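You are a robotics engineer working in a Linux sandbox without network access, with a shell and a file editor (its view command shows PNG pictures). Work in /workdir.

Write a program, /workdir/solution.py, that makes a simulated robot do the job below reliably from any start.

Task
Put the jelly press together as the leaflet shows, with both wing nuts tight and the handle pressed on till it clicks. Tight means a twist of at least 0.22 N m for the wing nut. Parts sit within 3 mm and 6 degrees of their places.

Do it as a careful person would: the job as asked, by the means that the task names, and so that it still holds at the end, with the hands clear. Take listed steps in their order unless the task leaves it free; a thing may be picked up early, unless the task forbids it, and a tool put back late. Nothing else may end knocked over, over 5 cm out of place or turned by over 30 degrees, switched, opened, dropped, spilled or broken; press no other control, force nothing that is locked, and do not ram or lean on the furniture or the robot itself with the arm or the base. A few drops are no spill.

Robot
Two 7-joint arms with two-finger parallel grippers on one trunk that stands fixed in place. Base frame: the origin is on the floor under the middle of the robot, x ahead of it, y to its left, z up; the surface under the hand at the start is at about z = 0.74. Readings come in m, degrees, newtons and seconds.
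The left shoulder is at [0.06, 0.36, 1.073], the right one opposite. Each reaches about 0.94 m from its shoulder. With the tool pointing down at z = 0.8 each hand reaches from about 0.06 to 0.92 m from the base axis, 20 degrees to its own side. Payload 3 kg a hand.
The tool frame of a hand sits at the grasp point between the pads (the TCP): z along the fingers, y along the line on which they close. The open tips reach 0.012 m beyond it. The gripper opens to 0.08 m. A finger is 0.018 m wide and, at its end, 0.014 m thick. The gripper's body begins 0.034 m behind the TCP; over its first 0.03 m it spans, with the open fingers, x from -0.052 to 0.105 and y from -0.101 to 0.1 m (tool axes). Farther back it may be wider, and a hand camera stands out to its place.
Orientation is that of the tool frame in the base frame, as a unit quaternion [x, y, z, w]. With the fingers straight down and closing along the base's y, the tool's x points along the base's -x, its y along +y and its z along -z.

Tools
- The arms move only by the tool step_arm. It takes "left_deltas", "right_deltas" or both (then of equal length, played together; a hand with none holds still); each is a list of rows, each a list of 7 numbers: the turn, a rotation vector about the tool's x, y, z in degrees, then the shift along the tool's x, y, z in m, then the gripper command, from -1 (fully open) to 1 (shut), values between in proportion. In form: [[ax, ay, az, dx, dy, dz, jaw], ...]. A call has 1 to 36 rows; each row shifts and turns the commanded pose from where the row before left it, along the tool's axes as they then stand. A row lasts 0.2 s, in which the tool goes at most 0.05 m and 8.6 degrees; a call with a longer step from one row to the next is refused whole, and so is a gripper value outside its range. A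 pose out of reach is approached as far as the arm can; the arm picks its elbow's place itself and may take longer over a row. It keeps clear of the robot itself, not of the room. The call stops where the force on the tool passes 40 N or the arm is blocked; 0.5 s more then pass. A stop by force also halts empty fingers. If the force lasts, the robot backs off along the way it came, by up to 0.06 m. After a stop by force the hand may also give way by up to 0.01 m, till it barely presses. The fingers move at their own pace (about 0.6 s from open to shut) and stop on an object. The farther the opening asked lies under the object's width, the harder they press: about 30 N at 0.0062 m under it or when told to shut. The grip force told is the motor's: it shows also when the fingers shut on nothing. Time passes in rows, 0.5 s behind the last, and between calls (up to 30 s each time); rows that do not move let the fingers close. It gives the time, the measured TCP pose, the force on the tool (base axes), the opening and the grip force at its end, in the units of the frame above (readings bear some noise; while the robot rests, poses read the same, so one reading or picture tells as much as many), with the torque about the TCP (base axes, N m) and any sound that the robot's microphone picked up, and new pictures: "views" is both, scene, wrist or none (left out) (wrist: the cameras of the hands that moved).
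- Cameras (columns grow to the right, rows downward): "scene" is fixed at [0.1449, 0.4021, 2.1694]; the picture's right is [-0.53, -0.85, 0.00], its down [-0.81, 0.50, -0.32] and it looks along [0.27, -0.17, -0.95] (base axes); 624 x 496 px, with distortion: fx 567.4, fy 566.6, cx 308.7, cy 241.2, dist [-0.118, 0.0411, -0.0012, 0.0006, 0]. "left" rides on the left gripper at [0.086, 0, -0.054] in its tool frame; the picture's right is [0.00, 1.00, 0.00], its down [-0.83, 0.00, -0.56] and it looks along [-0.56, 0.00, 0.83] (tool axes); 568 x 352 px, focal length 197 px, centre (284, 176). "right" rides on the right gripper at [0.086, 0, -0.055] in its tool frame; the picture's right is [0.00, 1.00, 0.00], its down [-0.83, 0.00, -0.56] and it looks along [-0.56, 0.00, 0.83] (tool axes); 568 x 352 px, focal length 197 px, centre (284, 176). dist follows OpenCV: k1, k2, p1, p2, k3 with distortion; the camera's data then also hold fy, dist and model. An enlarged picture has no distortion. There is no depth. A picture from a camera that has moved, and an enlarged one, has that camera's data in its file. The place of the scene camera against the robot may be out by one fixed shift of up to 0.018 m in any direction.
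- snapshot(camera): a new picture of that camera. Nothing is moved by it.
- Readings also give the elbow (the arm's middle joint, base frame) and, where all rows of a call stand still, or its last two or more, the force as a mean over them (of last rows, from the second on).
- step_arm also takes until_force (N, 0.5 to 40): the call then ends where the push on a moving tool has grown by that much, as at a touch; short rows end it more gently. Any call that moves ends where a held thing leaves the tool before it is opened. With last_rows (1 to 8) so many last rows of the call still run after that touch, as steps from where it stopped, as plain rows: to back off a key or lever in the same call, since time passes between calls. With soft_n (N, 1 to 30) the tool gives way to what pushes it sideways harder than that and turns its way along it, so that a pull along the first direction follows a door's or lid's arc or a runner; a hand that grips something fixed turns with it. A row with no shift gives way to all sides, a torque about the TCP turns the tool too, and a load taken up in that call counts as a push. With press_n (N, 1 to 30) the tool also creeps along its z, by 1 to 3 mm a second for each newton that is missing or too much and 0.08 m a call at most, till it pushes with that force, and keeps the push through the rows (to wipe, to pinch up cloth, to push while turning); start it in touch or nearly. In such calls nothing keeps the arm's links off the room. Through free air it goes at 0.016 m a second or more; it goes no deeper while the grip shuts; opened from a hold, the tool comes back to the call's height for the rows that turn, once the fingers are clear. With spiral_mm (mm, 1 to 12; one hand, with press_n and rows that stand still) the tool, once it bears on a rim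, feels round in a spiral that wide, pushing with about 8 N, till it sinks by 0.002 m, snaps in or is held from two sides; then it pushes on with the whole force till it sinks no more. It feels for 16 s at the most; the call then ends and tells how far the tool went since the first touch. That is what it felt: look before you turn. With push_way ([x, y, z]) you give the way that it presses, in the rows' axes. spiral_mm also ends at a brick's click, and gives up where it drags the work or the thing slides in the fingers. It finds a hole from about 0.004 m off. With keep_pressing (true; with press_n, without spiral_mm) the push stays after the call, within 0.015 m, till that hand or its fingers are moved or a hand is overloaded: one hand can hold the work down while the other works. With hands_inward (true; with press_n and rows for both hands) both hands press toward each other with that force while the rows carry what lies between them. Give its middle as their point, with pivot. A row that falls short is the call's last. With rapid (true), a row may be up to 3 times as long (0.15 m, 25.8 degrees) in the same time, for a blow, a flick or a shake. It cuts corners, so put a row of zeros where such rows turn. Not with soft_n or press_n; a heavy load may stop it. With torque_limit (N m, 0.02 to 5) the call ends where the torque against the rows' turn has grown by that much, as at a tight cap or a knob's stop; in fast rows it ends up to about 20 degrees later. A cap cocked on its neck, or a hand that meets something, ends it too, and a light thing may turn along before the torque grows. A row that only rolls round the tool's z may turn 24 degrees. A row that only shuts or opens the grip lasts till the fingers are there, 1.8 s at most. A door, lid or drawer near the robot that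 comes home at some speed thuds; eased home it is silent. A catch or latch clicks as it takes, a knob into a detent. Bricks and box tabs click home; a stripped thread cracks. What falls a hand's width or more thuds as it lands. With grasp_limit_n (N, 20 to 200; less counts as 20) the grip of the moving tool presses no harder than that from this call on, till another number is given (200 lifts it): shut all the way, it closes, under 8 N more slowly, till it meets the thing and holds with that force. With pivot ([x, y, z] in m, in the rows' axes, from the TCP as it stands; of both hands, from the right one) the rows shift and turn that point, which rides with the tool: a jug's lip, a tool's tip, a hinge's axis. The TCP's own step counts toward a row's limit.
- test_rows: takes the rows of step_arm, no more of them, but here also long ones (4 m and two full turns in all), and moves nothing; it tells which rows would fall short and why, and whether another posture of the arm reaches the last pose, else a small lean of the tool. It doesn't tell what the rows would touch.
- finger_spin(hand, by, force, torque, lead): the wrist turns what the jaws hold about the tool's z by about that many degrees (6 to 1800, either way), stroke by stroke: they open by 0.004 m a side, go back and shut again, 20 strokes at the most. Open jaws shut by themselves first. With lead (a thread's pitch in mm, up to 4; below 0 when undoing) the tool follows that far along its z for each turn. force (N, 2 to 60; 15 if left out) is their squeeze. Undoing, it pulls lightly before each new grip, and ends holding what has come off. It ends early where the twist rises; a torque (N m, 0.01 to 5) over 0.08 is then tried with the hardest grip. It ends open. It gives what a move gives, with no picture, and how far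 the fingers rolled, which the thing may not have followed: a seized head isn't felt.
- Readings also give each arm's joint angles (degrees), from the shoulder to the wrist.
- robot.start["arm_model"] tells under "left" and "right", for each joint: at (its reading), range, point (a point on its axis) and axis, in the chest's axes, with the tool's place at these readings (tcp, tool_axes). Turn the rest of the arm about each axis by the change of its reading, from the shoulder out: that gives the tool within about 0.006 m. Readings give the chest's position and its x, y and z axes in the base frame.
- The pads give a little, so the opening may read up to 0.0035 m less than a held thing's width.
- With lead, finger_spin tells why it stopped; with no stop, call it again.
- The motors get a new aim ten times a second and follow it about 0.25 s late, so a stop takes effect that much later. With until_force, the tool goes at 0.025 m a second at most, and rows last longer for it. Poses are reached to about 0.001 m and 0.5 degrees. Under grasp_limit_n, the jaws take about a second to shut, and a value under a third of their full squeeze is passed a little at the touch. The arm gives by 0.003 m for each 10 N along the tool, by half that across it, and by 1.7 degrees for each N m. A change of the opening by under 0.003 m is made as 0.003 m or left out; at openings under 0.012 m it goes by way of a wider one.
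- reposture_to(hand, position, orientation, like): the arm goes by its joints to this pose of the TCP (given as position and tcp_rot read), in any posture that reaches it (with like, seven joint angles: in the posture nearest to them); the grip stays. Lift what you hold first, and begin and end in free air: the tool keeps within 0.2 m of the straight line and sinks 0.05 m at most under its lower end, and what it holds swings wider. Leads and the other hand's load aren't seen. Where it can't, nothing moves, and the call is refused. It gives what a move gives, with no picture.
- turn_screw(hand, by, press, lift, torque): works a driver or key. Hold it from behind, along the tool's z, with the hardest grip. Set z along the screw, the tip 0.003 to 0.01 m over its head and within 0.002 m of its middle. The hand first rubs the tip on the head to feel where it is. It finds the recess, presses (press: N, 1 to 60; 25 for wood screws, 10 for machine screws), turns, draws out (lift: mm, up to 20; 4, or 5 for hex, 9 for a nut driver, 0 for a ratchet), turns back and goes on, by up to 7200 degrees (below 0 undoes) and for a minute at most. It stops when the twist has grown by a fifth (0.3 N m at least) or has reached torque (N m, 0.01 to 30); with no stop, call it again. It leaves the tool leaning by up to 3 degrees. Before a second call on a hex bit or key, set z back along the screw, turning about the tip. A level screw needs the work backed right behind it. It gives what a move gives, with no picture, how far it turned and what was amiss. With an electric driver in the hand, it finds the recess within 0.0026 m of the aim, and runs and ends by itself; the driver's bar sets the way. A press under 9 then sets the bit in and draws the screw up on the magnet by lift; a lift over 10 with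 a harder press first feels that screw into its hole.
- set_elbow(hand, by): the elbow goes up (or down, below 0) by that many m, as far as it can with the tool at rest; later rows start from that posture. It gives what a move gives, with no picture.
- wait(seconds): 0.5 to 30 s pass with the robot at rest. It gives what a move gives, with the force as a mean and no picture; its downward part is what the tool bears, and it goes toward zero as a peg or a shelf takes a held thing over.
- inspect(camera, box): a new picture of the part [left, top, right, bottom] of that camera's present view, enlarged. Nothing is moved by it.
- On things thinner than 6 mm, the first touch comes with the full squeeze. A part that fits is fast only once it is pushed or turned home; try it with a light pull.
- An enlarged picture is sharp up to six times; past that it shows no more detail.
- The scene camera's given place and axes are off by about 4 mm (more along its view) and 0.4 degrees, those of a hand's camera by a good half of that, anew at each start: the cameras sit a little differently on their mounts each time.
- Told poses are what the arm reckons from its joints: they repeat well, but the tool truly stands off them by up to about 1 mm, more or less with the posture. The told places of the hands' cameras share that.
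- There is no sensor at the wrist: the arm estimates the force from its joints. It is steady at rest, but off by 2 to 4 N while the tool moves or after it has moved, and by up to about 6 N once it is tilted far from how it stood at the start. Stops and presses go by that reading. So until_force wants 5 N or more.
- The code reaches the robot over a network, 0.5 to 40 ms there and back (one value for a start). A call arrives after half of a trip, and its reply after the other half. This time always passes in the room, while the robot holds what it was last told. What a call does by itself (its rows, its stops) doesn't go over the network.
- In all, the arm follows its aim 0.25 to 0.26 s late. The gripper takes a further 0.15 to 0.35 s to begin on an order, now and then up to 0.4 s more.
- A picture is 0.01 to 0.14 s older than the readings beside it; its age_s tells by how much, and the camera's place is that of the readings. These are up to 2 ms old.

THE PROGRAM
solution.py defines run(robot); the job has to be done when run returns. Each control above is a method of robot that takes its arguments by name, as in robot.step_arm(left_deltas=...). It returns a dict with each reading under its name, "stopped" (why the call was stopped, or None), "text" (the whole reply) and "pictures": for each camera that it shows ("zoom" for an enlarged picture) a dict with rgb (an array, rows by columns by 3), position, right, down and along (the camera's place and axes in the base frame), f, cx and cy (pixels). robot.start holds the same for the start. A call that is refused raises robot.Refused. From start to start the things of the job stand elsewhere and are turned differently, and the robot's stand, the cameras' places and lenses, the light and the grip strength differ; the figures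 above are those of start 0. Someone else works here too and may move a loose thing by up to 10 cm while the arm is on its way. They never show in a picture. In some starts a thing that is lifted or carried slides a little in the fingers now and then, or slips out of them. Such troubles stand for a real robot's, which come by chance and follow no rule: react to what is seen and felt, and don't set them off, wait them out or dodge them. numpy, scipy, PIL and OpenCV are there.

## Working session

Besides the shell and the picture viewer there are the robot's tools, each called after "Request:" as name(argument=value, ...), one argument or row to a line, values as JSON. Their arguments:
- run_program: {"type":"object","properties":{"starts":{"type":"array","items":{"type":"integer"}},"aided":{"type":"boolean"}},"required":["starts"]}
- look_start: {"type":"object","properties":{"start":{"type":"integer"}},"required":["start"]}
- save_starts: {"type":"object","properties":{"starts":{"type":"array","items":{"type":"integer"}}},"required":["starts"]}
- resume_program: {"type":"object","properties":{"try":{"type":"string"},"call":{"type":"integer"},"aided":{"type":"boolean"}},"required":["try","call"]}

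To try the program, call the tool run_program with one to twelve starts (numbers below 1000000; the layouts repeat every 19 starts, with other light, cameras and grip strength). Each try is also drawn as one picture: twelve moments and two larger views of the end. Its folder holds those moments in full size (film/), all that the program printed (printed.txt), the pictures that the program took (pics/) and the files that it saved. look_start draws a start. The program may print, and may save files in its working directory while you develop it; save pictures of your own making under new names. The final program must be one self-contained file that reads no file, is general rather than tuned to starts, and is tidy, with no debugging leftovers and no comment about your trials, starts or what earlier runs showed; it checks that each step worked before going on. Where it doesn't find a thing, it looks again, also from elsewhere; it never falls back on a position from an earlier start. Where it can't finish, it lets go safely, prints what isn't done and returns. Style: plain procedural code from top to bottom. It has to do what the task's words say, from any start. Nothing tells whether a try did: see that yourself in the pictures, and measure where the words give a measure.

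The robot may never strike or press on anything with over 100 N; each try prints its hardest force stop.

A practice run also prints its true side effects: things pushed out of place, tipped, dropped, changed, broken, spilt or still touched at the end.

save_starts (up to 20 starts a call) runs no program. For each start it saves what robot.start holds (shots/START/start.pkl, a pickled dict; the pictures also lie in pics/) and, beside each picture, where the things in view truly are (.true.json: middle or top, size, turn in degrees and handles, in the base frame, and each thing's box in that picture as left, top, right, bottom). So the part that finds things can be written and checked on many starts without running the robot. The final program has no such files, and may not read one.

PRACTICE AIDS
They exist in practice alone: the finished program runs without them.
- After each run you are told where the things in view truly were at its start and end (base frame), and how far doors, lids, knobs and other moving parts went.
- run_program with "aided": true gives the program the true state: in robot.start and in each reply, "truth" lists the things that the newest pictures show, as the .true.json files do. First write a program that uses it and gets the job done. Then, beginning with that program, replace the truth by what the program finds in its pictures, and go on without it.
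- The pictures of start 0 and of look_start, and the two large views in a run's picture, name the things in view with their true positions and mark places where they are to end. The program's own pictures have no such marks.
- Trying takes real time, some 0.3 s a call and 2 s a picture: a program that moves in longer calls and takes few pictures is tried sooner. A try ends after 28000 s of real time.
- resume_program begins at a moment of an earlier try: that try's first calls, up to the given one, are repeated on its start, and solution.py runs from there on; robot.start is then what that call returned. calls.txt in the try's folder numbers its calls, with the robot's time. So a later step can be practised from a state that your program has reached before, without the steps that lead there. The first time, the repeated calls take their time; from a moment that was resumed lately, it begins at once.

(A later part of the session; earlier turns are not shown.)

```bash
cd /workdir && cat parts/a_head.py parts/b_shapes.py parts/c_arm.py
```

```text
"""Puts the jelly press together: cup, pan, staves, hoop, ram, beam, wing nuts, handle."""
import copy
import itertools
import math
from types import SimpleNamespace

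import cv2
import numpy as np
from scipy.spatial import ConvexHull
from scipy.spatial.transform import Rotation

MM = 0.001
TABLE = 0.74


# ---------------------------------------------------------------- poses (4 x 4 matrices)

def shift(x=0.0, y=0.0, z=0.0):
    pose = np.eye(4)
    pose[:3, 3] = x, y, z
    return pose


def turn(x=0.0, y=0.0, z=0.0):
    """A turn by a rotation vector in degrees."""
    pose = np.eye(4)
    pose[:3, :3] = cv2.Rodrigues(np.radians([x, y, z]))[0]
    return pose


def frame(position, axes):
    """The pose at a position whose axes are nearest to the columns given."""
    left, _, right = np.linalg.svd(axes)
    pose = shift(*position)
    pose[:3, :3] = left @ right
    return pose


def inverse(pose):
    result = np.eye(4)
    result[:3, :3] = pose[:3, :3].T
    result[:3, 3] = -pose[:3, :3].T @ pose[:3, 3]
    return result


def apply(pose, points):
    return np.asarray(points) @ pose[:3, :3].T + pose[:3, 3]


def carried(poses, points):
    """Where some points of a frame are at many poses of it."""
    return points @ poses[:, :3, :3].transpose(0, 2, 1) + poses[:, None, :3, 3]


def to_pose(twist):
    """The pose of six numbers: shift in m, rotation vector in degrees."""
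    return shift(*twist[:3]) @ turn(*twist[3:])


def to_twist(pose):
    return np.r_[pose[:3, 3], np.degrees(Rotation.from_matrix(pose[:3, :3]).as_rotvec())]


def apart(first, second):
    """Distance (m) and angle (degrees) between two poses."""
    twist = to_twist(inverse(first) @ second)
    return np.linalg.norm(twist[:3]), np.linalg.norm(twist[3:])


def heading(vector):
    return math.degrees(math.atan2(vector[1], vector[0]))


def tilt(pose):
    """How far the z axis of a pose leans from straight up, in degrees."""
    return math.degrees(math.acos(np.clip(pose[2, 2], -1, 1)))


# ---------------------------------------------------------------- shapes (sizes in mm)

def loft(rings, colour, pose=np.eye(4), hollow=False):
    """A solid through rings of equally many corners. A hollow one joins its last ring to its first."""
    rings = np.array(rings, float)
    count, corners = rings.shape[:2]
    index = np.arange(count * corners).reshape(count, corners)
    lower = index if hollow else index[:-1]
    upper = np.roll(index, -1, 0)[:len(lower)]
    lower_next, upper_next = np.roll(lower, -1, 1), np.roll(upper, -1, 1)
    faces = [np.stack(face, -1).reshape(-1, 3) for face in ((lower, lower_next, upper_next), (lower, upper_next, upper))]
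    if not hollow:
        fan = np.array([[0, k, k + 1] for k in range(1, corners - 1)])
        faces += [index[0][fan[:, ::-1]], index[-1][fan]]
    return apply(pose, rings.reshape(-1, 3) * MM), np.vstack(faces), colour


def circle(radius, x=0.0, y=0.0, sides=48):
    angles = (np.arange(sides) + 0.5) * 2 * np.pi / sides
    return np.c_[x + radius * np.cos(angles), y + radius * np.sin(angles)]


def ring_at(outline, z):
    return np.c_[outline, np.full(len(outline), z)]


def lathe(profile, colour, pose=np.eye(4), sides=48, hollow=False):
    """A round solid of (radius, height) pairs."""
    return loft([ring_at(circle(radius, sides=sides), z) for radius, z in profile], colour, pose, hollow)


def block(profile, colour, pose=np.eye(4), hollow=False):
    """A square-edged solid of (half length, half width, height) triples."""
    return loft([[(x, -y, z), (x, y, z), (-x, y, z), (-x, -y, z)] for x, y, z in profile], colour, pose, hollow)


def slab(discs, profile, colour, pose=np.eye(4)):
    """A plate round some (radius, x, y) discs, of (inset, height) pairs."""
    def outline(inset):
        return np.vstack([circle(radius - inset, x, y, 40) for radius, x, y in discs])
    corners = ConvexHull(outline(0)).vertices
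    return loft([ring_at(outline(inset)[corners], z) for inset, z in profile], colour, pose)


def mesh(*solids):
    """Joins solids, and lists the edges that can show in a picture with the faces on both their sides."""
    starts = np.cumsum([0] + [len(solid[0]) for solid in solids])
    points = np.vstack([solid[0] for solid in solids])
    faces = np.vstack([solid[1] + start for solid, start in zip(solids, starts)])
    colours = np.concatenate([np.broadcast_to(solid[2], len(solid[1])) for solid in solids])
    normals = np.cross(points[faces[:, 1]] - points[faces[:, 0]], points[faces[:, 2]] - points[faces[:, 0]])
    areas = np.linalg.norm(normals, axis=1) / 2
    normals /= 2 * areas[:, None] + 1e-18
    sides = np.sort(np.stack([faces, np.roll(faces, -1, 1)], -1).reshape(-1, 2), 1)
    order = np.lexsort(sides.T)
    edges, beside = sides[order[::2]], (order // 3).reshape(-1, 2)
    bend = np.sum(normals[beside[:, 0]] * normals[beside[:, 1]], 1)
    real = bend < 0.9999
    return SimpleNamespace(points=points, faces=faces, colours=colours, normals=normals, areas=areas,
                           edges=edges[real], beside=beside[real], sharp=bend[real] < 0.85)


def skin(shape, spacing):
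    """Points scattered over the faces of a shape."""
    random, count = np.random.default_rng(0), int(shape.areas.sum() / spacing ** 2)
    faces = shape.faces[random.choice(len(shape.faces), count, p=shape.areas / shape.areas.sum())]
    return np.sum(random.dirichlet([1, 1, 1], (count, 1)).transpose(0, 2, 1) * shape.points[faces], 1)


def base_shape():
    """Origin under the platform's middle, x along the posts, the cup's seat toward -y."""
    solids = [slab([(25, 95, 0), (25, -95, 0), (38, 0, -118), (72, 0, 0)], [(0, 0), (0, 9), (1, 10)], "green"),
              lathe([(31.8, 10), (31.8, 16), (29.5, 16), (27.5, 14), (27.5, 10)], "green", shift(y=-0.118), hollow=True),
              lathe([(40, 10), (40, 56)], "green", sides=24),
              lathe([(83, 56), (83, 62.5), (81.5, 64)], "green", sides=72)]
    for side in (-1, 1):
        post = shift(side * 0.095)
        solids += [lathe([(14, 10), (14, 20), (10, 24)], "green", post, 24),
                   lathe([(8, 24), (8, 198)], "steel", post, 24),
                   lathe([(3.9, 198), (3.9, 223), (2.9, 224)], "steel", post, 24)]
        solids += [lathe([(3, 64), (3, 72), (0.8, 75)], "steel", shift(side * x, y), 12)
                   for x, y in ((0.0171, -0.077), (0.0559, 0.0559))]
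    return mesh(*solids)


def cup_shape():
    return mesh(lathe([(27, 0), (27, 42), (23.7, 42), (23.7, 3)], "cream", hollow=True), lathe([(26, 0.5), (26, 3)], "cream"),
                lathe([(27, 42), (27, 46), (23.7, 46), (23.7, 42)], "blue", hollow=True))


def pan_shape():
    """The spout points to -y."""
    solids = [lathe([(75, 0), (75, 24), (72, 24), (72, 4)], "grey", sides=72, hollow=True),
              lathe([(73, 0.5), (73, 4)], "grey", sides=24),
              lathe([(61, 4), (61, 15), (60, 16), (53, 13.7)], "grey", sides=72),
              block([(11.7, 14.5, 0), (11.7, 14.5, 4)], "grey", shift(y=-0.0875))]
    solids += [block([(1.5, 14.5, 0), (1.5, 14.5, 22)], "grey", shift(x, -0.0875)) for x in (-0.0117, 0.0117)]
    solids += [block([(5.9, 9.9, 16), (4.3, 8.3, 14.4)], "grey", turn(z=angle) @ shift(0.047), hollow=True)
               for angle in range(0, 360, 45)]
    return mesh(*solids)


def stave_shape():
    """Origin on top of the tenon, x through the thickness."""
    return mesh(block([(3, 7, -11), (4, 8, -10), (4, 8, 0)], "wood"),
                block([(6.8, 14.5, 0), (6.8, 14.5, 64)], "wood"),
                block([(4, 14.5, 64), (4, 14.5, 81.2), (1.2, 11.7, 84)], "wood"))


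def hoop_shape():
    profile = [(54.6, 0), (54.6, 16), (52.6, 16), (51.6, 15), (51.6, 1), (52.6, 0)]
    return mesh(lathe([(flat / math.cos(math.pi / 8), z) for flat, z in profile], "black", sides=8, hollow=True))


def ram_shape():
    return mesh(lathe([(39, 0), (39, 11), (38, 12)], "brown"), lathe([(12, 12), (12, 92)], "brown", sides=32),
                lathe([(12, 92), (12, 95), (11, 96)], "steel", sides=32))


def beam_shape():
    """Origin on the underside, x along the beam."""
    def outline(inset):
        angles = np.radians(np.linspace(-87.6, 87.6, 13))
        half = np.vstack([np.c_[95 + (13 - inset) * np.cos(angles), (13 - inset) * np.sin(angles)], [0, 17 - inset]])
        return np.vstack([half, -half])
    return mesh(loft([ring_at(outline(0), 0), ring_at(outline(0), 15), ring_at(outline(1), 16)], "green"),
                *[lathe([(4.3, -0.05), (4.3, 16.05)], "green", shift(x), 24) for x in (-0.095, 0.095)],
                lathe([(14, 16), (14, 25.5), (13, 26.5)], "brass", sides=32),
                lathe([(6.35, -18), (6.35, 50.5), (7.5, 50.6), (7.5, 51.5)], "steel", sides=32),
                block([(4.5, 4.5, 51.5), (4.5, 4.5, 63.8), (3.3, 3.3, 65)], "steel"))


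def nut_shape():
    """The wings lie along x."""
    wing = np.array([(6.8, 1.8), (15.1, 3.8), (20.7, 10.4), (20.8, 19.2), (17.9, 21.6), (11.9, 21.2), (6.9, 12.4)])
    return mesh(lathe([(9, 0), (9, 12.2), (8.3, 12.9), (4.35, 12.9), (4.35, 0)], "brass", sides=32, hollow=True),
                *[loft([ring_at(wing, -2.6), ring_at(wing, 2.6)], "brass", turn(z=angle) @ turn(x=90)) for angle in (0, 180)])


def handle_shape():
    """The bar lies along x."""
    return mesh(lathe([(14, 0), (14, 25), (11, 28)], "red", sides=32),
                lathe([(4.9, -58), (6.4, -56.5), (6.4, 56.5), (4.9, 58)], "red", shift(z=0.02) @ turn(y=90), 24))


def board(x, y, corner, height):
    return slab([(corner, a * (x - corner), b * (y - corner)) for a in (-1, 1) for b in (-1, 1)], [(0, 0), (0, height)], "wood")


def rack_shape():
    return mesh(board(50.5, 118, 5.6, 18))


def rest_shape():
    return mesh(board(80, 28, 4, 4), *[block([(8, 28, 4), (8, 28, 30)], "wood", shift(x)) for x in (-0.06, 0.06)])


def leaflet_shape():
    """A tent card that faces -x, with the origin in the middle of its front edge."""
    return mesh(loft([[(142 * up, -210, 263 * up), (241 - 98 * up, -210, 263 * up), (241 - 98 * up, 210, 263 * up),
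                       (142 * up, 210, 263 * up)] for up in np.linspace(0, 1, 45)], "paper"))


def hand_shape(width):
    """What of the hand its own camera sees, a little too large."""
    inner = width / 2 / MM
    finger = [[(x, inner + near, z), (x, inner + far, z), (-x, inner + far, z), (-x, inner + near, z)]
              for x, near, far, z in ((13, 9, 30, -36), (12, 8, 27, -24), (10, 4, 15, -7), (10, -0.7, 15, -6.5), (10, -0.7, 15, 12))]
    return mesh(loft(finger, "hand"), loft(finger, "hand", turn(z=180)), block([(21, 101, -100), (21, 101, -32)], "hand"))


def pad_lines():
    """The edges of the open black pads that stand out against the fingers and the room."""
    lines = np.array([[(8.5, 41.5, 10.1), (8.5, 47, 10.1)], [(8.5, 49.2, 7), (8.5, 49.2, -4.2)],
                      [(-8.5, 42.3, -5.15), (-8.5, 46, -5.15)], [(7.5, 47.95, -5.15), (-7.5, 47.95, -5.15)]])
    return np.vstack([lines, lines * [1, -1, 1]]) * MM


# ---------------------------------------------------------------- the arms

DOWN = turn(y=180)


def make_arm(start, side):
    """The kinematic chain of one arm, in the base frame."""
    model = start["arm_model"][side]
    chest = shift(*start["chest position"])
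    chest[:3, :3] = np.array(start["chest axes"]).T
    axes = np.array(model["axis"]) / np.linalg.norm(model["axis"], axis=1, keepdims=True)
    screws = np.zeros((7, 4, 4))
    screws[:, :3, :3] = np.cross(np.eye(3), axes[:, None])
    screws[:, :3, 3] = np.cross(model["point"], axes)
    limits = np.array(model["range"]) + [8, -8]
    limits[6] += [-5, 5]
    limits[0, 1] = 63  # the elbow short of the trunk
    limits[3, 0] = 40  # short of the stretched elbow
    limits[5, 0] = 8  # short of the stretched wrist
    sign = 1 if side == "left" else -1
    return SimpleNamespace(side=side, sign=sign, chest=chest, axes=axes, screws=screws, limits=limits,
                           points=np.array(model["point"]), zero=np.array(model["at"]),
                           tool=frame(model["tcp"], np.array(model["tool_axes"]).T), shoulder=apply(chest, model["point"][0]),
                           park=shift(0.33, 0.62 * sign, 1.15) @ turn(z=45 * sign) @ DOWN,
                           lens=None, mount=np.eye(4), calibrated=False, white=None, pivot=np.zeros(3),
                           aim=None, jaw=-1.0, load=None, grasp=None, grip=None, origin=None)


def chain(arm, angles):
    """Tool poses, joint places and joint axes for rows of joint angles."""
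    link = np.tile(arm.chest, (len(angles), 1, 1))
    points, axes = [], []
    for k, screw in enumerate(arm.screws):
        points.append(link[:, :3, :3] @ arm.points[k] + link[:, :3, 3])
        axes.append(link[:, :3, :3] @ arm.axes[k])
        change = np.radians(angles[:, k] - arm.zero[k])[:, None, None]
        link = link @ (np.eye(4) + np.sin(change) * screw + (1 - np.cos(change)) * (screw @ screw))
    return link @ arm.tool, np.stack(points, 1), np.stack(axes, 1)


def solve(arm, goals, seeds=None):
    """Joint angles with the elbow up that come nearest to some tool poses, and which of them get there."""
    if seeds is None:
        out = goals[:, :3, 3] - 0.2 * goals[:, :3, 2] - arm.shoulder
        swing = np.degrees(np.arctan2(out[:, 1], out[:, 0]))
        yaw = np.degrees(np.arctan2(-goals[:, 0, 1] - goals[:, 1, 0], goals[:, 1, 1] - goals[:, 0, 0]))
        seeds = np.tile([0.0, 15, 0, 110, 0, 65, 0], (len(goals), 1))
        seeds[:, 0] = -arm.sign * swing
        seeds[:, 6] = (arm.sign * (yaw - swing) + 225) % 360 - 225
    angles = np.array(seeds, float)
    for step in range(30):
        tools, points, axes = chain(arm, angles)
        spin = Rotation.from_matrix(goals[:, :3, :3] @ tools[:, :3, :3].transpose(0, 2, 1)).as_rotvec()
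        error = np.c_[goals[:, :3, 3] - tools[:, :3, 3], 0.3 * spin][..., None]
        rates = np.concatenate([np.cross(axes, tools[:, None, :3, 3] - points), 0.3 * axes], 2)
        pull = np.zeros((len(goals), 7, 1))
        pull[:, 2, 0] = -np.radians(angles[:, 2]) * 0.5 * (step < 12)
        back = rates.transpose(0, 2, 1)
        change = pull + rates @ np.linalg.solve(back @ rates + 0.001 * np.eye(6), error - back @ pull)
        change = np.degrees(change[..., 0])
        change /= np.maximum(1, np.abs(change).max(1, keepdims=True) / 20)
        angles = np.clip(angles + change, *arm.limits.T)
    return angles, (np.linalg.norm(error[..., 0], axis=1) < 0.001) & (np.abs(angles[:, 2]) < 50)
```

```bash
cd /workdir && cat parts/d_see.py parts/e_find.py
```

```text
# ---------------------------------------------------------------- fitting shapes to pictures

def make_view(picture, mount, tool, width):
    camera = frame(picture["position"], np.c_[picture["right"], picture["down"], picture["along"]]) @ mount
    hand = hand_shape(width)
    return SimpleNamespace(rgb=picture["rgb"], smooth=cv2.GaussianBlur(picture["rgb"].astype(np.float32), (0, 0), 0.8),
                           camera=camera, eye=camera[:3, 3], focus=picture["f"], size=np.array(picture["rgb"].shape[1::-1]),
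                           centre=np.array([picture["cx"], picture["cy"]]) - 0.5, hand=apply(tool, hand.points)[hand.faces])


def project(view, points):
    """Pixels of points, and their depths."""
    seen = (points - view.eye) @ view.camera[:3, :3]
    return seen[..., :2] / np.maximum(seen[..., 2:], 0.005) * view.focus + view.centre, seen[..., 2]


def in_picture(view, pixels, border=3):
    return ((pixels > border) & (pixels < view.size - 1 - border)).all(-1)


def triangles(things):
    return np.vstack([apply(thing.pose, thing.shape.points)[thing.shape.faces] for thing in things] + [np.zeros((0, 3, 3))])


def hidden(view, points, cover):
    """Which points lie behind some of the triangles."""
    if not len(points):
        return np.zeros(0, bool)
    pixels, corners = project(view, points)[0], project(view, cover)[0]
    cover = cover[((corners.max(1) > pixels.min(0)) & (corners.min(1) < pixels.max(0))).all(1)] - view.eye
    weights = np.linalg.inv(cover[np.linalg.det(cover) < -1e-13]).astype(np.float32)
    rays = points - view.eye
    rays = (rays * (1 - 0.0004 / np.linalg.norm(rays, axis=1, keepdims=True))).astype(np.float32)
    a, b, c = (rays @ weights[:, :, k].T for k in range(3))
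    return ((a > 0) & (b > 0) & (c > 0) & (a + b + c > 1)).any(1)


def points_along(view, lines, spacing):
    """Points on lines, some pixels apart in the picture, and the lines' normals there."""
    ends, depths = project(view, lines)
    good = (depths > 0.02).all(1)
    lines, ends = lines[good], ends[good]
    steps = ends[:, 1] - ends[:, 0]
    lengths = np.linalg.norm(steps, axis=1)
    marks = np.r_[0, np.cumsum(lengths)]
    places = np.arange(spacing / 2, marks[-1], spacing)
    k = np.searchsorted(marks, places) - 1
    points = lines[k, 0] + (lines[k, 1] - lines[k, 0]) * ((places - marks[k]) / lengths[k])[:, None]
    good = in_picture(view, project(view, points)[0])
    return points[good], (steps[k, ::-1] * [1, -1] / lengths[k, None])[good]


def edge_points(view, shape, pose, cover, spacing=4):
    """Points on the outline and the creases of a shape that nothing hides."""
    corners = apply(pose, shape.points)
    facing = np.sum((apply(inverse(pose), view.eye) - shape.points[shape.faces[:, 0]]) * shape.normals, 1) > 0
    one, other = facing[shape.beside].T
    points, normals = points_along(view, corners[shape.edges[(one != other) | (one & shape.sharp)]], spacing)
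    free = ~hidden(view, points, np.vstack([corners[shape.faces[facing]], view.hand, cover]))
    return points[free], normals[free]


def edges_across(view, pixels, normals, reach):
    """Offsets and strengths of the picture's edges along the normals."""
    offsets = np.arange(-reach - 1, reach + 1.01, 0.5)
    line = pixels[:, None] + offsets[:, None] * normals[:, None]
    profile = np.mean([cv2.remap(view.smooth, (line + aside * normals[:, None, ::-1] * [-1, 1]).astype(np.float32), None,
                                 cv2.INTER_LINEAR, borderMode=cv2.BORDER_REPLICATE) for aside in (-1.5, 0, 1.5)], 0)
    slope = np.linalg.norm(profile[:, 2:] - profile[:, :-2], axis=2)
    before, here, after = slope[:, :-2], slope[:, 1:-1], slope[:, 2:]
    peak = (here > before) & (here >= after)
    offsets = offsets[2:-2] + 0.25 * (before - after) / np.minimum(before - 2 * here + after, -1e-6)
    return np.where(peak, offsets, 0), np.where(peak, np.clip((here - 2) / 15, 0, 1), 0)


def align(views, outline, pose, spread, blurs):
    """Moves a pose till the points that outline(view, pose) gives lie on edges of the pictures.

    spread: six columns of shifts and turns in the base axes by which it may be out.
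    blurs: the reach in pixels, round by round. Gives the pose and the share of the points that found an edge."""
    first, moved, support = pose, np.zeros(6), 0.0
    for blur in blurs:
        rates, offsets, strengths = [], [], []
        for view in views:
            points, normals = outline(view, pose)
            if len(points) < 8:
                continue
            pixels, depths = project(view, points)
            slant = -np.sum(normals * (pixels - view.centre), 1)
            gradient = np.c_[normals * view.focus, slant] / depths[:, None] @ view.camera[:3, :3].T
            rates.append(np.c_[gradient, np.radians(np.cross(points - pose[:3, 3], gradient))] @ spread)
            found = edges_across(view, pixels, normals, max(3, 3 * blur))
            offsets.append(found[0])
            strengths.append(found[1])
        if not rates:
            return first, 0.0
        rates, offsets, strengths, step = np.vstack(rates), np.vstack(offsets), np.vstack(strengths), np.zeros(6)
        for _ in range(8):
            votes = strengths * np.exp(-0.5 * ((offsets - (rates @ step)[:, None]) / blur) ** 2)
            total = votes.sum(1)
            weighted = rates.T * total / (total + 0.15) / (6 * blur ** 2)
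            step = np.linalg.solve(weighted @ rates + np.eye(6), weighted @ ((votes * offsets).sum(1) / (total + 1e-9)) - moved)
        moved += step
        support = np.mean(total > 0.15)
        twist = spread @ moved
        pose = shift(*(first[:3, 3] + twist[:3])) @ turn(*twist[3:]) @ frame((0, 0, 0), first[:3, :3])
    return pose, support


def fit(views, shape, pose, cover, spread, error, pivot=None):
    """Fits a shape whose outline may be out by about error (m). The spread is in the axes of the pivot, if there is one."""
    pivot = shift(*pose[:3, 3]) if pivot is None else pivot
    rigid = inverse(pivot) @ pose
    scale = max(view.focus / np.linalg.norm(pose[:3, 3] - view.eye) for view in views)
    blurs = np.geomspace(np.clip(error * scale, 2, 24), 1, 7)
    pivot, support = align(views, lambda view, at: edge_points(view, shape, at @ rigid, cover), pivot,
                           np.kron(np.eye(2), pivot[:3, :3]) * spread, [*blurs, 1])
    return pivot @ rigid, support


def camera_mount(view, tool):
    """How a hand's camera sits off its told place, from where it sees the open pads."""
    lines = apply(tool, pad_lines())
    points, normals = points_along(view, lines, 3)
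    middles = apply(tool, np.sign(apply(inverse(tool), points)[:, 1:2]) * [0, 0.044, 0] + [0.002, 0, -0.001])
    outward = 3 * normals * np.sign(np.sum((project(view, points)[0] - project(view, middles)[0]) * normals, 1))[:, None]
    offsets = np.mgrid[-7:7.1:0.5, -7:7.1:0.5, -6:6.1:1.5].reshape(3, -1).T * MM
    pixels = project(view, points + (offsets @ view.camera[:3, :3].T)[:, None])[0]
    shade = np.log(view.smooth.mean(2) + 10)
    outside, inside = (cv2.remap(shade, np.float32(pixels + way * outward), None, cv2.INTER_LINEAR) for way in (1, -1))
    rough = view.camera @ shift(*offsets[np.argmax((outside - inside).mean(1))])
    seen = apply(inverse(view.camera), lines)
    pose, support = align([view], lambda _, at: points_along(view, apply(at, seen), 2), rough,
                          np.diag([0.002] * 3 + [0.02] * 3), [2, 1.5, 1, 1])
    return inverse(pose) @ view.camera, support


# ---------------------------------------------------------------- finding things by their colours

# Logarithms against the table top's colour (red over green, blue over green, brightness): in shade, in light, scatter.
COLOURS = {"table": ((0.02, -0.07, -0.65), (-0.02, 0.03, 0.25), 0.03),
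           "green": ((-0.30, -0.06, -1.20), (-0.50, -0.04, -0.55), 0.10),
           "grey": ((-0.05, 0.09, -1.00), (-0.04, 0.14, 0.15), 0.04),
           "paper": ((-0.04, 0.08, -0.05), (-0.04, 0.13, 0.40), 0.035),
           "blue": ((-0.40, 0.60, -0.70), (-0.09, 0.26, -0.40), 0.07),
           "wood": ((0.26, -0.38, -0.90), (0.11, -0.17, 0.10), 0.05),
           "black": ((0.02, -0.04, -1.90), (0.01, -0.04, -0.90), 0.07),
           "brown": ((0.30, -0.21, -1.30), (0.25, -0.14, -0.40), 0.05),
           "brass": ((0.24, -0.85, -1.20), (0.10, -0.42, -0.30), 0.08),
           "red": ((0.85, 0.01, -0.80), (0.40, 0.00, -0.45), 0.08)}


def on_level(view, pixels, height):
    """Where the rays through some pixels meet a level plane."""
    rays = np.c_[(np.reshape(pixels, (-1, 2)) - view.centre) / view.focus, np.ones(np.size(pixels) // 2)] @ view.camera[:3, :3].T
    return view.eye + rays * (height - view.eye[2]) / np.minimum(rays[:, 2:], -0.05)


def table_colour(view):
    """The commonest colour of what lies ahead of the robot at the table's height."""
    grid = np.mgrid[0.45:0.8:0.01, -0.5:0.5:0.01].reshape(2, -1).T
    pixels = project(view, np.c_[grid, np.full(len(grid), TABLE)])[0]
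    columns, rows = pixels[in_picture(view, pixels)].astype(int).T
    return np.median(view.smooth[rows, columns], 0)


def colour_odds(view, white):
    """For each colour, how likely each pixel shows it."""
    logs = np.log((view.rgb + np.float32(20)) / (white + 20))
    tones = np.dstack([logs[..., 0] - logs[..., 1], logs[..., 2] - logs[..., 1], logs.mean(2) / 4])
    odds = {}
    for name, (shade, light, scatter) in COLOURS.items():
        shade, light = np.float32([shade, light]) * np.float32([1, 1, 0.25])
        share = np.clip((tones - shade) @ (light - shade) / np.sum((light - shade) ** 2), 0, 1)
        odds[name] = np.exp(-0.5 * np.sum((tones - shade - share[..., None] * (light - shade)) ** 2, 2) / scatter ** 2)
    total = sum(odds.values()) + 0.02
    odds["grey"] = odds["grey"] + odds["paper"]  # grey metal glares white
    return {name: odd / total for name, odd in odds.items()}


def table_outline(view):
    """Corners of the stretch of table top that a picture shows."""
    mask = cv2.morphologyEx(np.uint8(view.odds["table"] + view.odds["paper"] > 0.7), cv2.MORPH_OPEN, np.ones((7, 7)))
    patches = cv2.findContours(mask, cv2.RETR_EXTERNAL, cv2.CHAIN_APPROX_NONE)[0]
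    corners = on_level(view, max(patches, key=cv2.contourArea), TABLE)[:, :2]
    near = corners[corners[:, 0] < 0.9]
    return np.vstack([near, near * [0, 1] + [1.1, 0]])


def paint(view, cover, values=None):
    """A picture of triangles with their values, the near ones on top."""
    canvas = np.zeros(view.size[::-1], np.uint8)
    pixels, depths = project(view, cover)
    shown = np.nonzero((np.linalg.det(cover - view.eye) < 0) & (depths > 0.005).all(1))[0]
    corners = np.round(pixels * 16).astype(np.int32)
    for k in shown[np.argsort(-depths[shown].mean(1))]:
        cv2.fillConvexPoly(canvas, corners[k], 1 if values is None else int(values[k]), cv2.LINE_8, 4)
    return canvas


def patch_and_border(view, shape, pose, colour):
    """The pixels that a shape's colour should fill, and a band round them."""
    patch = paint(view, apply(pose, shape.points)[shape.faces], shape.colours == colour)
    return patch > 0, cv2.dilate(patch, np.ones((9, 9))) > patch


def likeness(view, shape, pose, colour, cover):
    """How much more of its colour the picture has on a shape than beside it, and the share of it that is in sight."""
    patch, border = patch_and_border(view, shape, pose, colour)
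    if not patch.any():
        return 0.0, 0.0
    sight = in_picture(view, project(view, apply(pose, shape.points))[0]).mean()
    nearer = np.linalg.norm(cover.mean(1) - view.eye, axis=1) < np.linalg.norm(pose[:3, 3] - view.eye)
    free = paint(view, np.vstack([cover[nearer], view.hand])) == 0
    odds = view.odds[colour]
    inside, beside = (odds[mask & free].sum() / ((mask & free).sum() + 1) for mask in (patch, border))
    return inside - beside, sight * (patch & free).sum() / patch.sum()


def slide(view, odds, shape, colour, pose, reach):
    """Slides a shape over the table by up to reach pixels to where it matches its colour best. Gives score and pose."""
    patch, border = patch_and_border(view, shape, pose, colour)
    if not patch.any():
        return 0.0, pose
    left, top, width, height = cv2.boundingRect(border.astype(np.uint8))
    kernel = np.float32(patch / patch.sum() - border / (border.sum() + 1))[top:top + height, left:left + width]
    window = np.pad(odds, reach, constant_values=0.3)[top:top + height + 2 * reach, left:left + width + 2 * reach]
    _, score, _, best = cv2.minMaxLoc(cv2.matchTemplate(window, kernel, cv2.TM_CCORR))
    middle = np.array([left + width / 2, top + height / 2])
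    before, after = on_level(view, [middle, middle + best - reach], apply(pose, shape.points)[:, 2].mean())
    return score, shift(*(after - before)) @ pose


def guesses(view, odds, shape, kind):
    """Scores and poses of the ways in which a shape could lie on the table to give the patches of its colour."""
    mask = cv2.morphologyEx((odds > 0.4).astype(np.uint8), cv2.MORPH_CLOSE, np.ones((5, 5)))
    _, _, stats, centres = cv2.connectedComponentsWithStats(mask)
    keyed = shape.colours == kind.colour
    middle = np.average(shape.points[shape.faces[keyed]].mean(1), 0, shape.areas[keyed])
    found = []
    for blob in 1 + np.argsort(-stats[1:, cv2.CC_STAT_AREA])[:4]:
        for rest, yaws in kind.rests:
            poses = [turn(z=yaw) @ rest for yaw in yaws]
            poses = [shift(*(on_level(view, centres[blob], TABLE + apply(pose, middle)[2])[0] - apply(pose, middle))) @ pose
                     for pose in poses]
            if 0 < patch_and_border(view, shape, poses[0], kind.colour)[0].sum() < 6 * stats[blob, cv2.CC_STAT_AREA]:
                reach = int(np.clip(stats[blob, 2:4].max() / 2, 6, 60))
                found += [slide(view, odds, shape, kind.colour, pose, reach) for pose in poses]
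    found = sorted(found, key=lambda guess: -guess[0])[:8]
    for _ in range(2):
        found = [slide(view, odds, shape, kind.colour, pose, 15) for _, pose in found]
    return sorted(found, key=lambda guess: -guess[0])[:3]


def leaflet_guesses(views):
    """The poses at which the leaflet's front would have the most paper inside its rim and the least outside."""
    grid = np.mgrid[0.6:1.1:0.012, -0.6:0.7:0.015, -32:33:4].reshape(3, -1).T
    poses = np.tile(np.eye(4), (len(grid), 1, 1))
    poses[:, :3, :3] = Rotation.from_euler("z", grid[:, 2], degrees=True).as_matrix()
    poses[:, :3, 3] = ring_at(grid[:, :2], TABLE)
    scores = np.zeros(len(grid))
    for inset in (0.008, -0.008):
        rim = [(y, inset) for y in np.linspace(-0.19, 0.19, 12)]
        rim += [(side * (0.21 - inset), up) for side in (-1, 1) for up in np.linspace(0.02, 0.2, 6)]
        points = carried(poses, np.array([(0.475 * up, y, 0.88 * max(up, 0)) for y, up in rim]))
        for view in views:
            columns, rows = np.clip(project(view, points)[0].round().astype(int), 0, view.size - 1).T
            scores += np.sign(inset) * cv2.blur(view.odds["paper"], (3, 3))[rows, columns].mean(0)
    return list(poses[np.argsort(-scores)[:4]])


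def judge(views, shape, kind, pose, cover):
    """Fits a thing that rests near a pose. Its score adds up how well its edges (support) and its colour match the pictures."""
    for error in (0.006, 0.002):
        pose, support = fit(views, shape, pose, cover, [0.02, 0.02, *kind.play, 10], error)
    scores, sights = np.array([likeness(view, shape, pose, kind.colour, cover) for view in views]).T
    return SimpleNamespace(pose=pose, support=support, score=support + scores @ sights / (sights.sum() + 0.05))


def best_match(views, shape, kind, poses, cover):
    """The best fit near some poses, or near the poses that look much like that one."""
    best = max((judge(views, shape, kind, pose, cover) for pose in poses), key=lambda match: match.score,
               default=SimpleNamespace(pose=None, support=0.0, score=0.0))
    others = [judge(views, shape, kind, best.pose @ other, cover) for other in kind.lookalikes if poses]
    return max([best] + others, key=lambda match: match.score)


def search(views, shape, kind, cover, outline, hunches=()):
    """The best fit to the pictures, on the table apart from the other things or near a hunch."""
    found = []
    for view in views:
        room = np.zeros(view.size[::-1], np.uint8)
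        corners, depths = project(view, ring_at(outline, TABLE))
        cv2.fillConvexPoly(room, cv2.convexHull(corners.astype(np.int32)), 1)
        odds = view.odds[kind.colour] * (room if (depths > 0.05).all() else 1)
        known = cv2.dilate(paint(view, np.vstack([cover, view.hand])), np.ones((5, 5)))
        found += guesses(view, np.float32(np.where(known, 0.3, odds)), shape, kind)
    poses = [*hunches] + [pose for _, pose in sorted(found, key=lambda guess: -guess[0])[:6]]
    return best_match(views, shape, kind, poses, cover)
```

```bash
cd /workdir && cat parts/f_kinds.py parts/g_room.py parts/h_move.py
```

```text
# ---------------------------------------------------------------- the kinds of things, and how to hold them

X, Y, Z = np.eye(3)


def leans(most, least=0):
    return [lean for lean in range(-most, most + 1, 15) if abs(lean) >= least]


def make_grasp(pose, point, width, opening, cost, lying=0, final=True, nudge=(0, 0, 0), give=0.005):
    """A pose of the tool in a thing's frame, with the point between the pads.

    lying: what it costs more unless the thing is upright. final: whether it will do for fitting the thing.
    nudge: a way in which the fingers slide till their edges bear on the thing. give: by how much the width may fall short."""
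    return SimpleNamespace(pose=pose, point=point, width=width, opening=opening, cost=cost, lying=lying, final=final,
                           nudge=np.array(nudge), give=give)


def pinches(point, up, closing, width, cover, angles, gap=6, cost=0, **traits):
    """Grasps of a point (mm) from the side called up, leaning by some angles about the line on which the fingers close.

    The fingers' ends pass the point by cover, and stand off by gap a side before they shut."""
    grasps = []
    for lean in angles:
        behind = 12 * math.cos(math.radians(lean)) + 9 * abs(math.sin(math.radians(lean))) - cover
        pose = frame((point + behind * up) * MM, np.c_[np.cross(up, closing), closing, -up]) @ turn(y=lean)
        grasps.append(make_grasp(pose, np.array(point) * MM, width * MM, (width + 2 * gap) * MM, cost + (lean / 40) ** 2, **traits))
    return grasps


def pan_grasps():
    """By the spout, with the fingers' edges against the wall, which keeps the heavy pan from drooping."""
    grasps = []
    for lean in leans(30):
        out = 73.8 + 9 * math.cos(math.radians(lean)) + 12 * abs(math.sin(math.radians(lean)))
        for way, cost in ((X, 3), (-X, 0)):  # the first way round, the pan hides all else from the camera
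            grasps += pinches((0, -out, 12), Z, way, 26.4, 8, [lean], cost=cost + abs(lean) / 8, nudge=Y)
    return grasps


def beam_grasps():
    """By the square head or the boss, with both posts in the camera's sight. Other ways only to bring it nearer."""
    grasps = pinches((0, 0, 58), Z, Y, 9, 4, leans(45), cost=2, lying=20, final=False)
    for lean in leans(90):
        grasps += pinches((0, 0, 58), Z, X, 9, 4, [lean], lying=20, final=abs(lean) <= 45)
        if abs(lean) >= 30:
            grasps += pinches((0, 0, 22), Z, X, 28, 5.5, [lean], cost=1, nudge=-Z / 2, final=abs(lean) <= 45)
    grasps += pinches((0, 0, -9), -Z, X, 12.7, 6, leans(90, 45), cost=2, final=False)
    return grasps + [grasp for x in (-28, 28) for way in (Z, -Z)
                     for grasp in pinches((x, 0, 8), Y, way, 16, 8, leans(30), cost=4, final=False)]


def nut_grasps():
    """By the wing tips from the top. A lying one end to end, or by the wing tips, also where it has rolled or tipped."""
    grasps = pinches((0, 0, 15), Z, X, 41.6, 9, [0])
    for way in (1, -1):
        grasps += pinches((0, 0, 8), Y, way * Z, 16, 6.5, leans(45), gap=9, cost=4, final=False)
        for lie, cover, cost in ((turn(), 7, 1), (turn(z=18), 7.5, 2), (turn(z=-18), 7.5, 2), (turn(x=-34), 4, 2)):
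            grasps += pinches((0, 0, 15), *apply(lie, [Y, way * X]), 41.6, cover, (-50, -40, -25, 0, 25, 40, 50),
                              cost=cost, final=False)
    return grasps


def handle_grasps():
    """By the hub, with the bar askew so that it doesn't hide the spindle. Other ways only to bring it nearer."""
    grasps = []
    for angle in (0, -24, 24):
        grasps += pinches((0, 0, 18), Z, apply(turn(z=angle), Y), 28, 10, leans(45), final=angle != 0)
        for way in (Y, -Y):
            grasps += pinches((44, 0, 20), *apply(turn(x=angle), [Z, way]), 12.8, 7, leans(45), gap=8, cost=2, final=False)
    return grasps


def make_kind(name, shape, colour, rests, grasps=(), twins=2, fit=(0, 0, 0), play=(0.0005, 0.1, 0.1), lookalikes=()):
    """rests: how it can lie, and at which turns to look for it. twins: in how many turns about its z it looks alike.

    fit: how far (mm) over its seat it begins to go in, is let go, and is held for a look.
    play: how far its height and its tilts may be off those of a rest. lookalikes: moves that change its look only a little."""
    return SimpleNamespace(name=name, shape=shape, colour=colour, rests=rests, grasps=grasps, play=play, fit=np.array(fit) * MM,
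                           twins=np.array([turn(z=360 * k / twins) for k in range(twins)]), lookalikes=lookalikes)


def make_kinds():
    level, half, whole = np.eye(4), range(0, 180, 10), range(0, 360, 10)

    def aside(height, angle=90):
        return shift(z=height * MM) @ turn(x=angle)

    kinds = [make_kind("leaflet", leaflet_shape(), "paper", []),
             make_kind("base", base_shape(), "green", [(level, whole)]),
             make_kind("rack", rack_shape(), "wood", [(level, half)]),
             make_kind("rest", rest_shape(), "wood", [(level, half)]),
             make_kind("cup", cup_shape(), "blue", [(level, [0]), (aside(27), whole)],
                       pinches((0, 0, 36), Z, X, 54, 10, leans(90)), 24, (6, 0, 30)),
             make_kind("pan", pan_shape(), "grey", [(level, whole)], pan_grasps(), 1, (11, 9, 25),
                       lookalikes=[turn(z=angle) for angle in range(45, 360, 45)]),
             make_kind("stave", stave_shape(), "wood", [(shift(z=0.0068) @ turn(y=90), whole), (aside(14.5), whole)],
                       pinches((0, 0, 75), Z, X, 8, 7, leans(90), gap=5)
                       + pinches((0, 0, 75), Z, Y, 29, 7, leans(90), gap=5, cost=0.5), 2, (11, 0, 25)),
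             make_kind("hoop", hoop_shape(), "black", [(level, range(0, 45, 9))],
                       [grasp for way in (X, -X) for grasp in pinches((53.1, 0, 13), Z, way, 3, 3.5, leans(45), gap=4)], 8, (20, 12, 35)),
             make_kind("ram", ram_shape(), "brown", [(level, [0]), (aside(37, 108), whole)],
                       pinches((0, 0, 88), Z, X, 24, 9, leans(90)), 24, (84, 0, 100)),
             make_kind("beam", beam_shape(), "green",
                       [(aside(17), whole), (shift(z=0.018), half), (shift(z=0.030), half), (shift(z=0.019) @ turn(y=10), whole)],
                       beam_grasps(), 2, (26, 0, 40), (0.004, 5, 5)),
             make_kind("nut", nut_shape(), "brass", [(level, half), (aside(9), whole), (aside(14.3, 124), whole)],
                       nut_grasps(), 2, (10, 4, 25), (0.0005, 2, 2), [turn(z=-18), turn(z=18)]),
             make_kind("handle", handle_shape(), "red", [(level, half)], handle_grasps(), 2, (14, 0, 30))]
    return {kind.name: kind for kind in kinds}


# ---------------------------------------------------------------- keeping clear of things

CELL = 0.002
MAP_CORNER = np.array([-0.1, -1.0])


def box_points(low, high, spacing):
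    """Points all over the faces of a box (mm)."""
    lines = [np.linspace(a, b, math.ceil((b - a) / spacing) + 1) for a, b in zip(low, high)]
    points = np.stack(np.meshgrid(*lines), -1).reshape(-1, 3)
    return points[((points == low) | (points == high)).any(1)] * MM


BODY = np.vstack([box_points(low, high, 14) for low, high in (
    ((-23, -102, -62), (23, 102, -34)), ((-33, -102, -105), (33, 102, -62)), ((-53, -14, -85), (-23, 14, -47)),
    ((75, -13, -78), (111, 13, -45)), ((33, -13, -115), (100, 13, -65)), ((-48, -48, -200), (48, 48, -105)))])
FINGER = np.vstack([box_points((-x, near, back), (x, far, front), 6)
                    for x, near, far, back, front in ((9.5, 0, 14.5, -7, 12), (11, 2, 21, -18, -7), (13, 6, 28, -34, -18))])


def finger_points(opening):
    points = FINGER + [0, opening / 2, 0]
    return np.vstack([points, points * [1, -1, 1]])


def height_maps(job, without=None):
    """How high the table, the things on it and the arms' feet reach, with all of them widened by some mm."""
    heights = np.full((1000, 750), TABLE, np.float32)
    cover = triangles([thing for thing in job.things if thing is not without and thing.pose is not None])
    corners = np.round((cover[..., :2] - MAP_CORNER) / CELL * 16).astype(np.int32)
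    tops = cover[..., 2].max(1)
    for k in np.argsort(tops):
        cv2.fillConvexPoly(heights, corners[k], float(tops[k]), cv2.LINE_8, 4)
    for arm in job.arms:
        cv2.circle(heights, ((arm.shoulder[:2] - MAP_CORNER) / CELL).astype(int).tolist(), 45, 1.2, -1)
    maps = {0: heights}
    for before, margin in zip((0, 2, 4, 6, 20, 40), (2, 4, 6, 20, 40, 60)):
        size = margin - before + 1
        heights = maps[margin] = cv2.dilate(heights, cv2.getStructuringElement(cv2.MORPH_ELLIPSE, (size, size)))
    return maps


def headroom(heights, points):
    """How far the lowest of each row of points is over a height map."""
    cells = np.clip(np.round((points[..., :2] - MAP_CORNER) / CELL).astype(int), 0, np.array(heights.shape[::-1]) - 1)
    return (points[..., 2] - heights[cells[..., 1], cells[..., 0]]).min(-1)


def arm_room(maps, arm, angles):
    """How far the wrist and the forearm are over everything. The forearm bulges toward the other arm."""
    tools, joints, axes = chain(arm, angles)
    along, inward = axes[:, 4], axes[:, 5] * -arm.sign * np.sign(arm.axes[5, 1])
    along = along * np.sign(np.sum(along * (joints[:, 5] - joints[:, 3]), 1, keepdims=True))

    def balls(*places):
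        return np.stack([joints[:, 5] - back * along + aside * inward for back, aside in places], 1)

    thick = np.concatenate([balls((0, 0), (0, 0.04), (0, 0.08), (0.18, 0.045), (0.23, 0), (0.28, 0), (0.33, 0)),
                            carried(tools, np.array([[0, 0, -0.2], [0, 0, -0.25]]))], 1)
    return np.minimum(headroom(maps[60], thick) - 0.06, headroom(maps[40], balls((0.06, 0.09), (0.1, 0.085), (0.14, 0.075))) - 0.05)


def bulk(arm):
    """Points on the hand and on what it holds, in the tool frame."""
    points = [BODY, finger_points(0.04 * (1 - arm.jaw))]
    if arm.load:
        corners = arm.load.kind.shape.points / MM
        points.append(apply(arm.grip, box_points(corners.min(0), corners.max(0), 20)))
    return np.vstack(points)


def raised(pose, points, level):
    """A pose lifted till all its points are over a level."""
    return shift(z=max(0, level - apply(pose, points)[:, 2].min())) @ pose


def route(job, arm, goal):
    """The joint angles of stops on a way through free air, from straight over the hand to straight over a goal."""
    maps, points, here = height_maps(job, arm.load), bulk(arm), tool_pose(job, arm)
    levels = np.arange(0.86, 1.11, 0.03)
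    seeds = joint_angles(job, arm), solve(arm, goal[None])[0][0]
    ends = []
    for pose, seed in zip((here, goal), seeds):
        angles, reached = solve(arm, np.array([raised(pose, points, level) for level in levels]), [seed] * len(levels))
        ends.append(angles[reached] if reached.any() else np.array([seed]))
    pairs = sorted(np.ndindex(len(ends[0]), len(ends[1])), key=lambda pair: sum(pair) + max(pair))
    for detour in (False, True):
        for first, last in pairs:
            stops = [ends[0][first], (ends[0][first] + ends[1][last]) / 2, ends[1][last]]
            if detour:
                middle = raised(chain(arm, stops[1][None])[0][0], points, 1.1)
                out = middle[:2, 3] - arm.shoulder[:2]
                middle[:2, 3] = arm.shoulder[:2] + 0.5 * out / np.linalg.norm(out)
                stops[1] = solve(arm, middle[None], stops[1][None])[0][0]
            path = np.vstack([np.linspace(a, b, 2 + int(np.abs(a - b).max() / 2)) for a, b in zip(stops, stops[1:])])
            swept = carried(chain(arm, path)[0], points)
            if swept[..., 2].min() > 0.85 and min(headroom(maps[20], swept).min(), arm_room(maps, arm, path).min()) > 0.015:
                return stops if detour or np.abs(stops[0] - stops[2])[:6].max() > 45 else stops[::2]
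    raise Setback(f"the {arm.side} arm has no free way")


# ---------------------------------------------------------------- moving

class Setback(Exception):
    """Something didn't work and has to be looked at again."""


def tool_pose(job, arm):
    axes = Rotation.from_quat(job.now[arm.side + "_tcp_rot"]).as_matrix()
    return frame(job.now[arm.side + "_position"] + axes @ arm.pivot, axes)


def joint_angles(job, arm):
    return np.array(job.now[arm.side + "_joint angles"])


def grip_force(job, arm):
    return job.now[arm.side + "_grip_force"]


def opening(job, arm):
    return job.now[arm.side + "_width"]


def command(job, arm, control, **arguments):
    """Calls a control that moves an arm, and keeps track of what its hand holds."""
    job.now.update(control(**arguments))
    trace(job, arm, control, arguments)  #DEV
    job.sounds += [line for line in job.now["text"].splitlines() if line.startswith("heard")]
    if arm.load:
        arm.load.pose = tool_pose(job, arm) @ arm.grip
        if opening(job, arm) < 0.001:
            lost, arm.load, arm.aim = arm.load, None, None
            lost.pose, lost.host = arm.origin  # the first place to look for it
            raise Setback(f"the {lost.kind.name} slipped out of the fingers")
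    return job.now["stopped"]


def play(job, arm, rows, **options):
    return command(job, arm, job.robot.step_arm, **{arm.side + "_deltas": rows}, pivot=arm.pivot.tolist(), views="none", **options)


def slide_to(job, arm, goal, step=0.03, **options):
    """Moves the tool straight to a pose. Gives the reason if it was stopped."""
    here = tool_pose(job, arm)
    if arm.aim is not None:  # rows go on from the last aim, round which the readings scatter
        here = arm.aim @ to_pose(to_twist(inverse(arm.aim) @ here) / 3)
    way = to_twist(inverse(here) @ goal)
    count = min(36, math.ceil(max(np.linalg.norm(way[:3]) / step, np.linalg.norm(way[3:]) / 7, 1)))
    rows = [[*way[3:] / count, *apply(turn(*-way[3:] * k / count), way[:3] / count), arm.jaw] for k in range(count)]
    stop = play(job, arm, np.array(rows).tolist(), **options)
    arm.aim = None if stop or apart(tool_pose(job, arm), goal)[0] > 0.004 else goal
    return stop


def go_to(job, arm, goal, step=0.03, **options):
    stop = slide_to(job, arm, goal, step, **options)
    distance, angle = apart(tool_pose(job, arm), goal)
    if stop or distance > 0.008 or angle > 6:
        raise Setback(f"the {arm.side} hand didn't get through")


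def rise(job, arm, height, step=0.02):
    go_to(job, arm, shift(z=height) @ tool_pose(job, arm), step)


def wrist_angle(job, arm):
    """How far the last joint is from the middle of its range, counted about the tool's z."""
    return (joint_angles(job, arm)[6] - arm.limits[6].mean()) * round(arm.axes[6] @ arm.tool[:3, 2])


def roll(job, arm, angle, step=8.5, **options):
    """Turns the tool about its z. Gives the reason if it was stopped."""
    count = min(36, math.ceil(abs(angle) / step + 0.001))
    stop = play(job, arm, [[0, 0, float(np.clip(angle / count, -8.5, 8.5)), 0, 0, 0, arm.jaw]] * count, **options)
    arm.aim = None if stop or arm.aim is None else arm.aim @ turn(z=angle)
    return stop


def set_jaws(job, arm, width, force=200):
    arm.jaw = float(np.clip(1 - width / 0.04, -1, 1))
    for _ in range(2):
        if not play(job, arm, [[0, 0, 0, 0, 0, 0, arm.jaw]], grasp_limit_n=force):
            break


def swing_to(job, arm, angles):
    """Goes to some joint angles. Where the robot won't, the tool goes the same way and leaves the elbow to it."""
    poses, arm.aim = chain(arm, np.linspace(joint_angles(job, arm), angles, 5)[1:])[0], None
    try:
        if command(job, arm, job.robot.reposture_to, hand=arm.side, position=poses[-1, :3, 3].tolist(), like=angles.tolist(),
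                   orientation=Rotation.from_matrix(poses[-1, :3, :3]).as_quat().tolist()):
            raise Setback(f"the {arm.side} arm was stopped on its way")
    except job.robot.Refused:
        say("  REFUSED", angles, poses[-1])  #DEV
        for pose in poses:
            go_to(job, arm, pose)


def travel(job, arm, goal, down=True):
    """Goes up, across and down to a pose, with the other arm out of the way."""
    for other in job.arms:
        if other is not arm and apart(tool_pose(job, other), other.park)[0] > 0.03:
            travel_alone(job, other, other.park, True)
    job.goal = arm, goal
    travel_alone(job, arm, goal, down)


def travel_alone(job, arm, goal, down):
    first, *stops = route(job, arm, goal)
    height = chain(arm, first[None])[0][0, 2, 3] - tool_pose(job, arm)[2, 3]
    if height > 0.004:
        rise(job, arm, height)
    for angles in stops:
        swing_to(job, arm, angles)
    if down and apart(tool_pose(job, arm), goal)[0] > 0.004:
        go_to(job, arm, goal)
```

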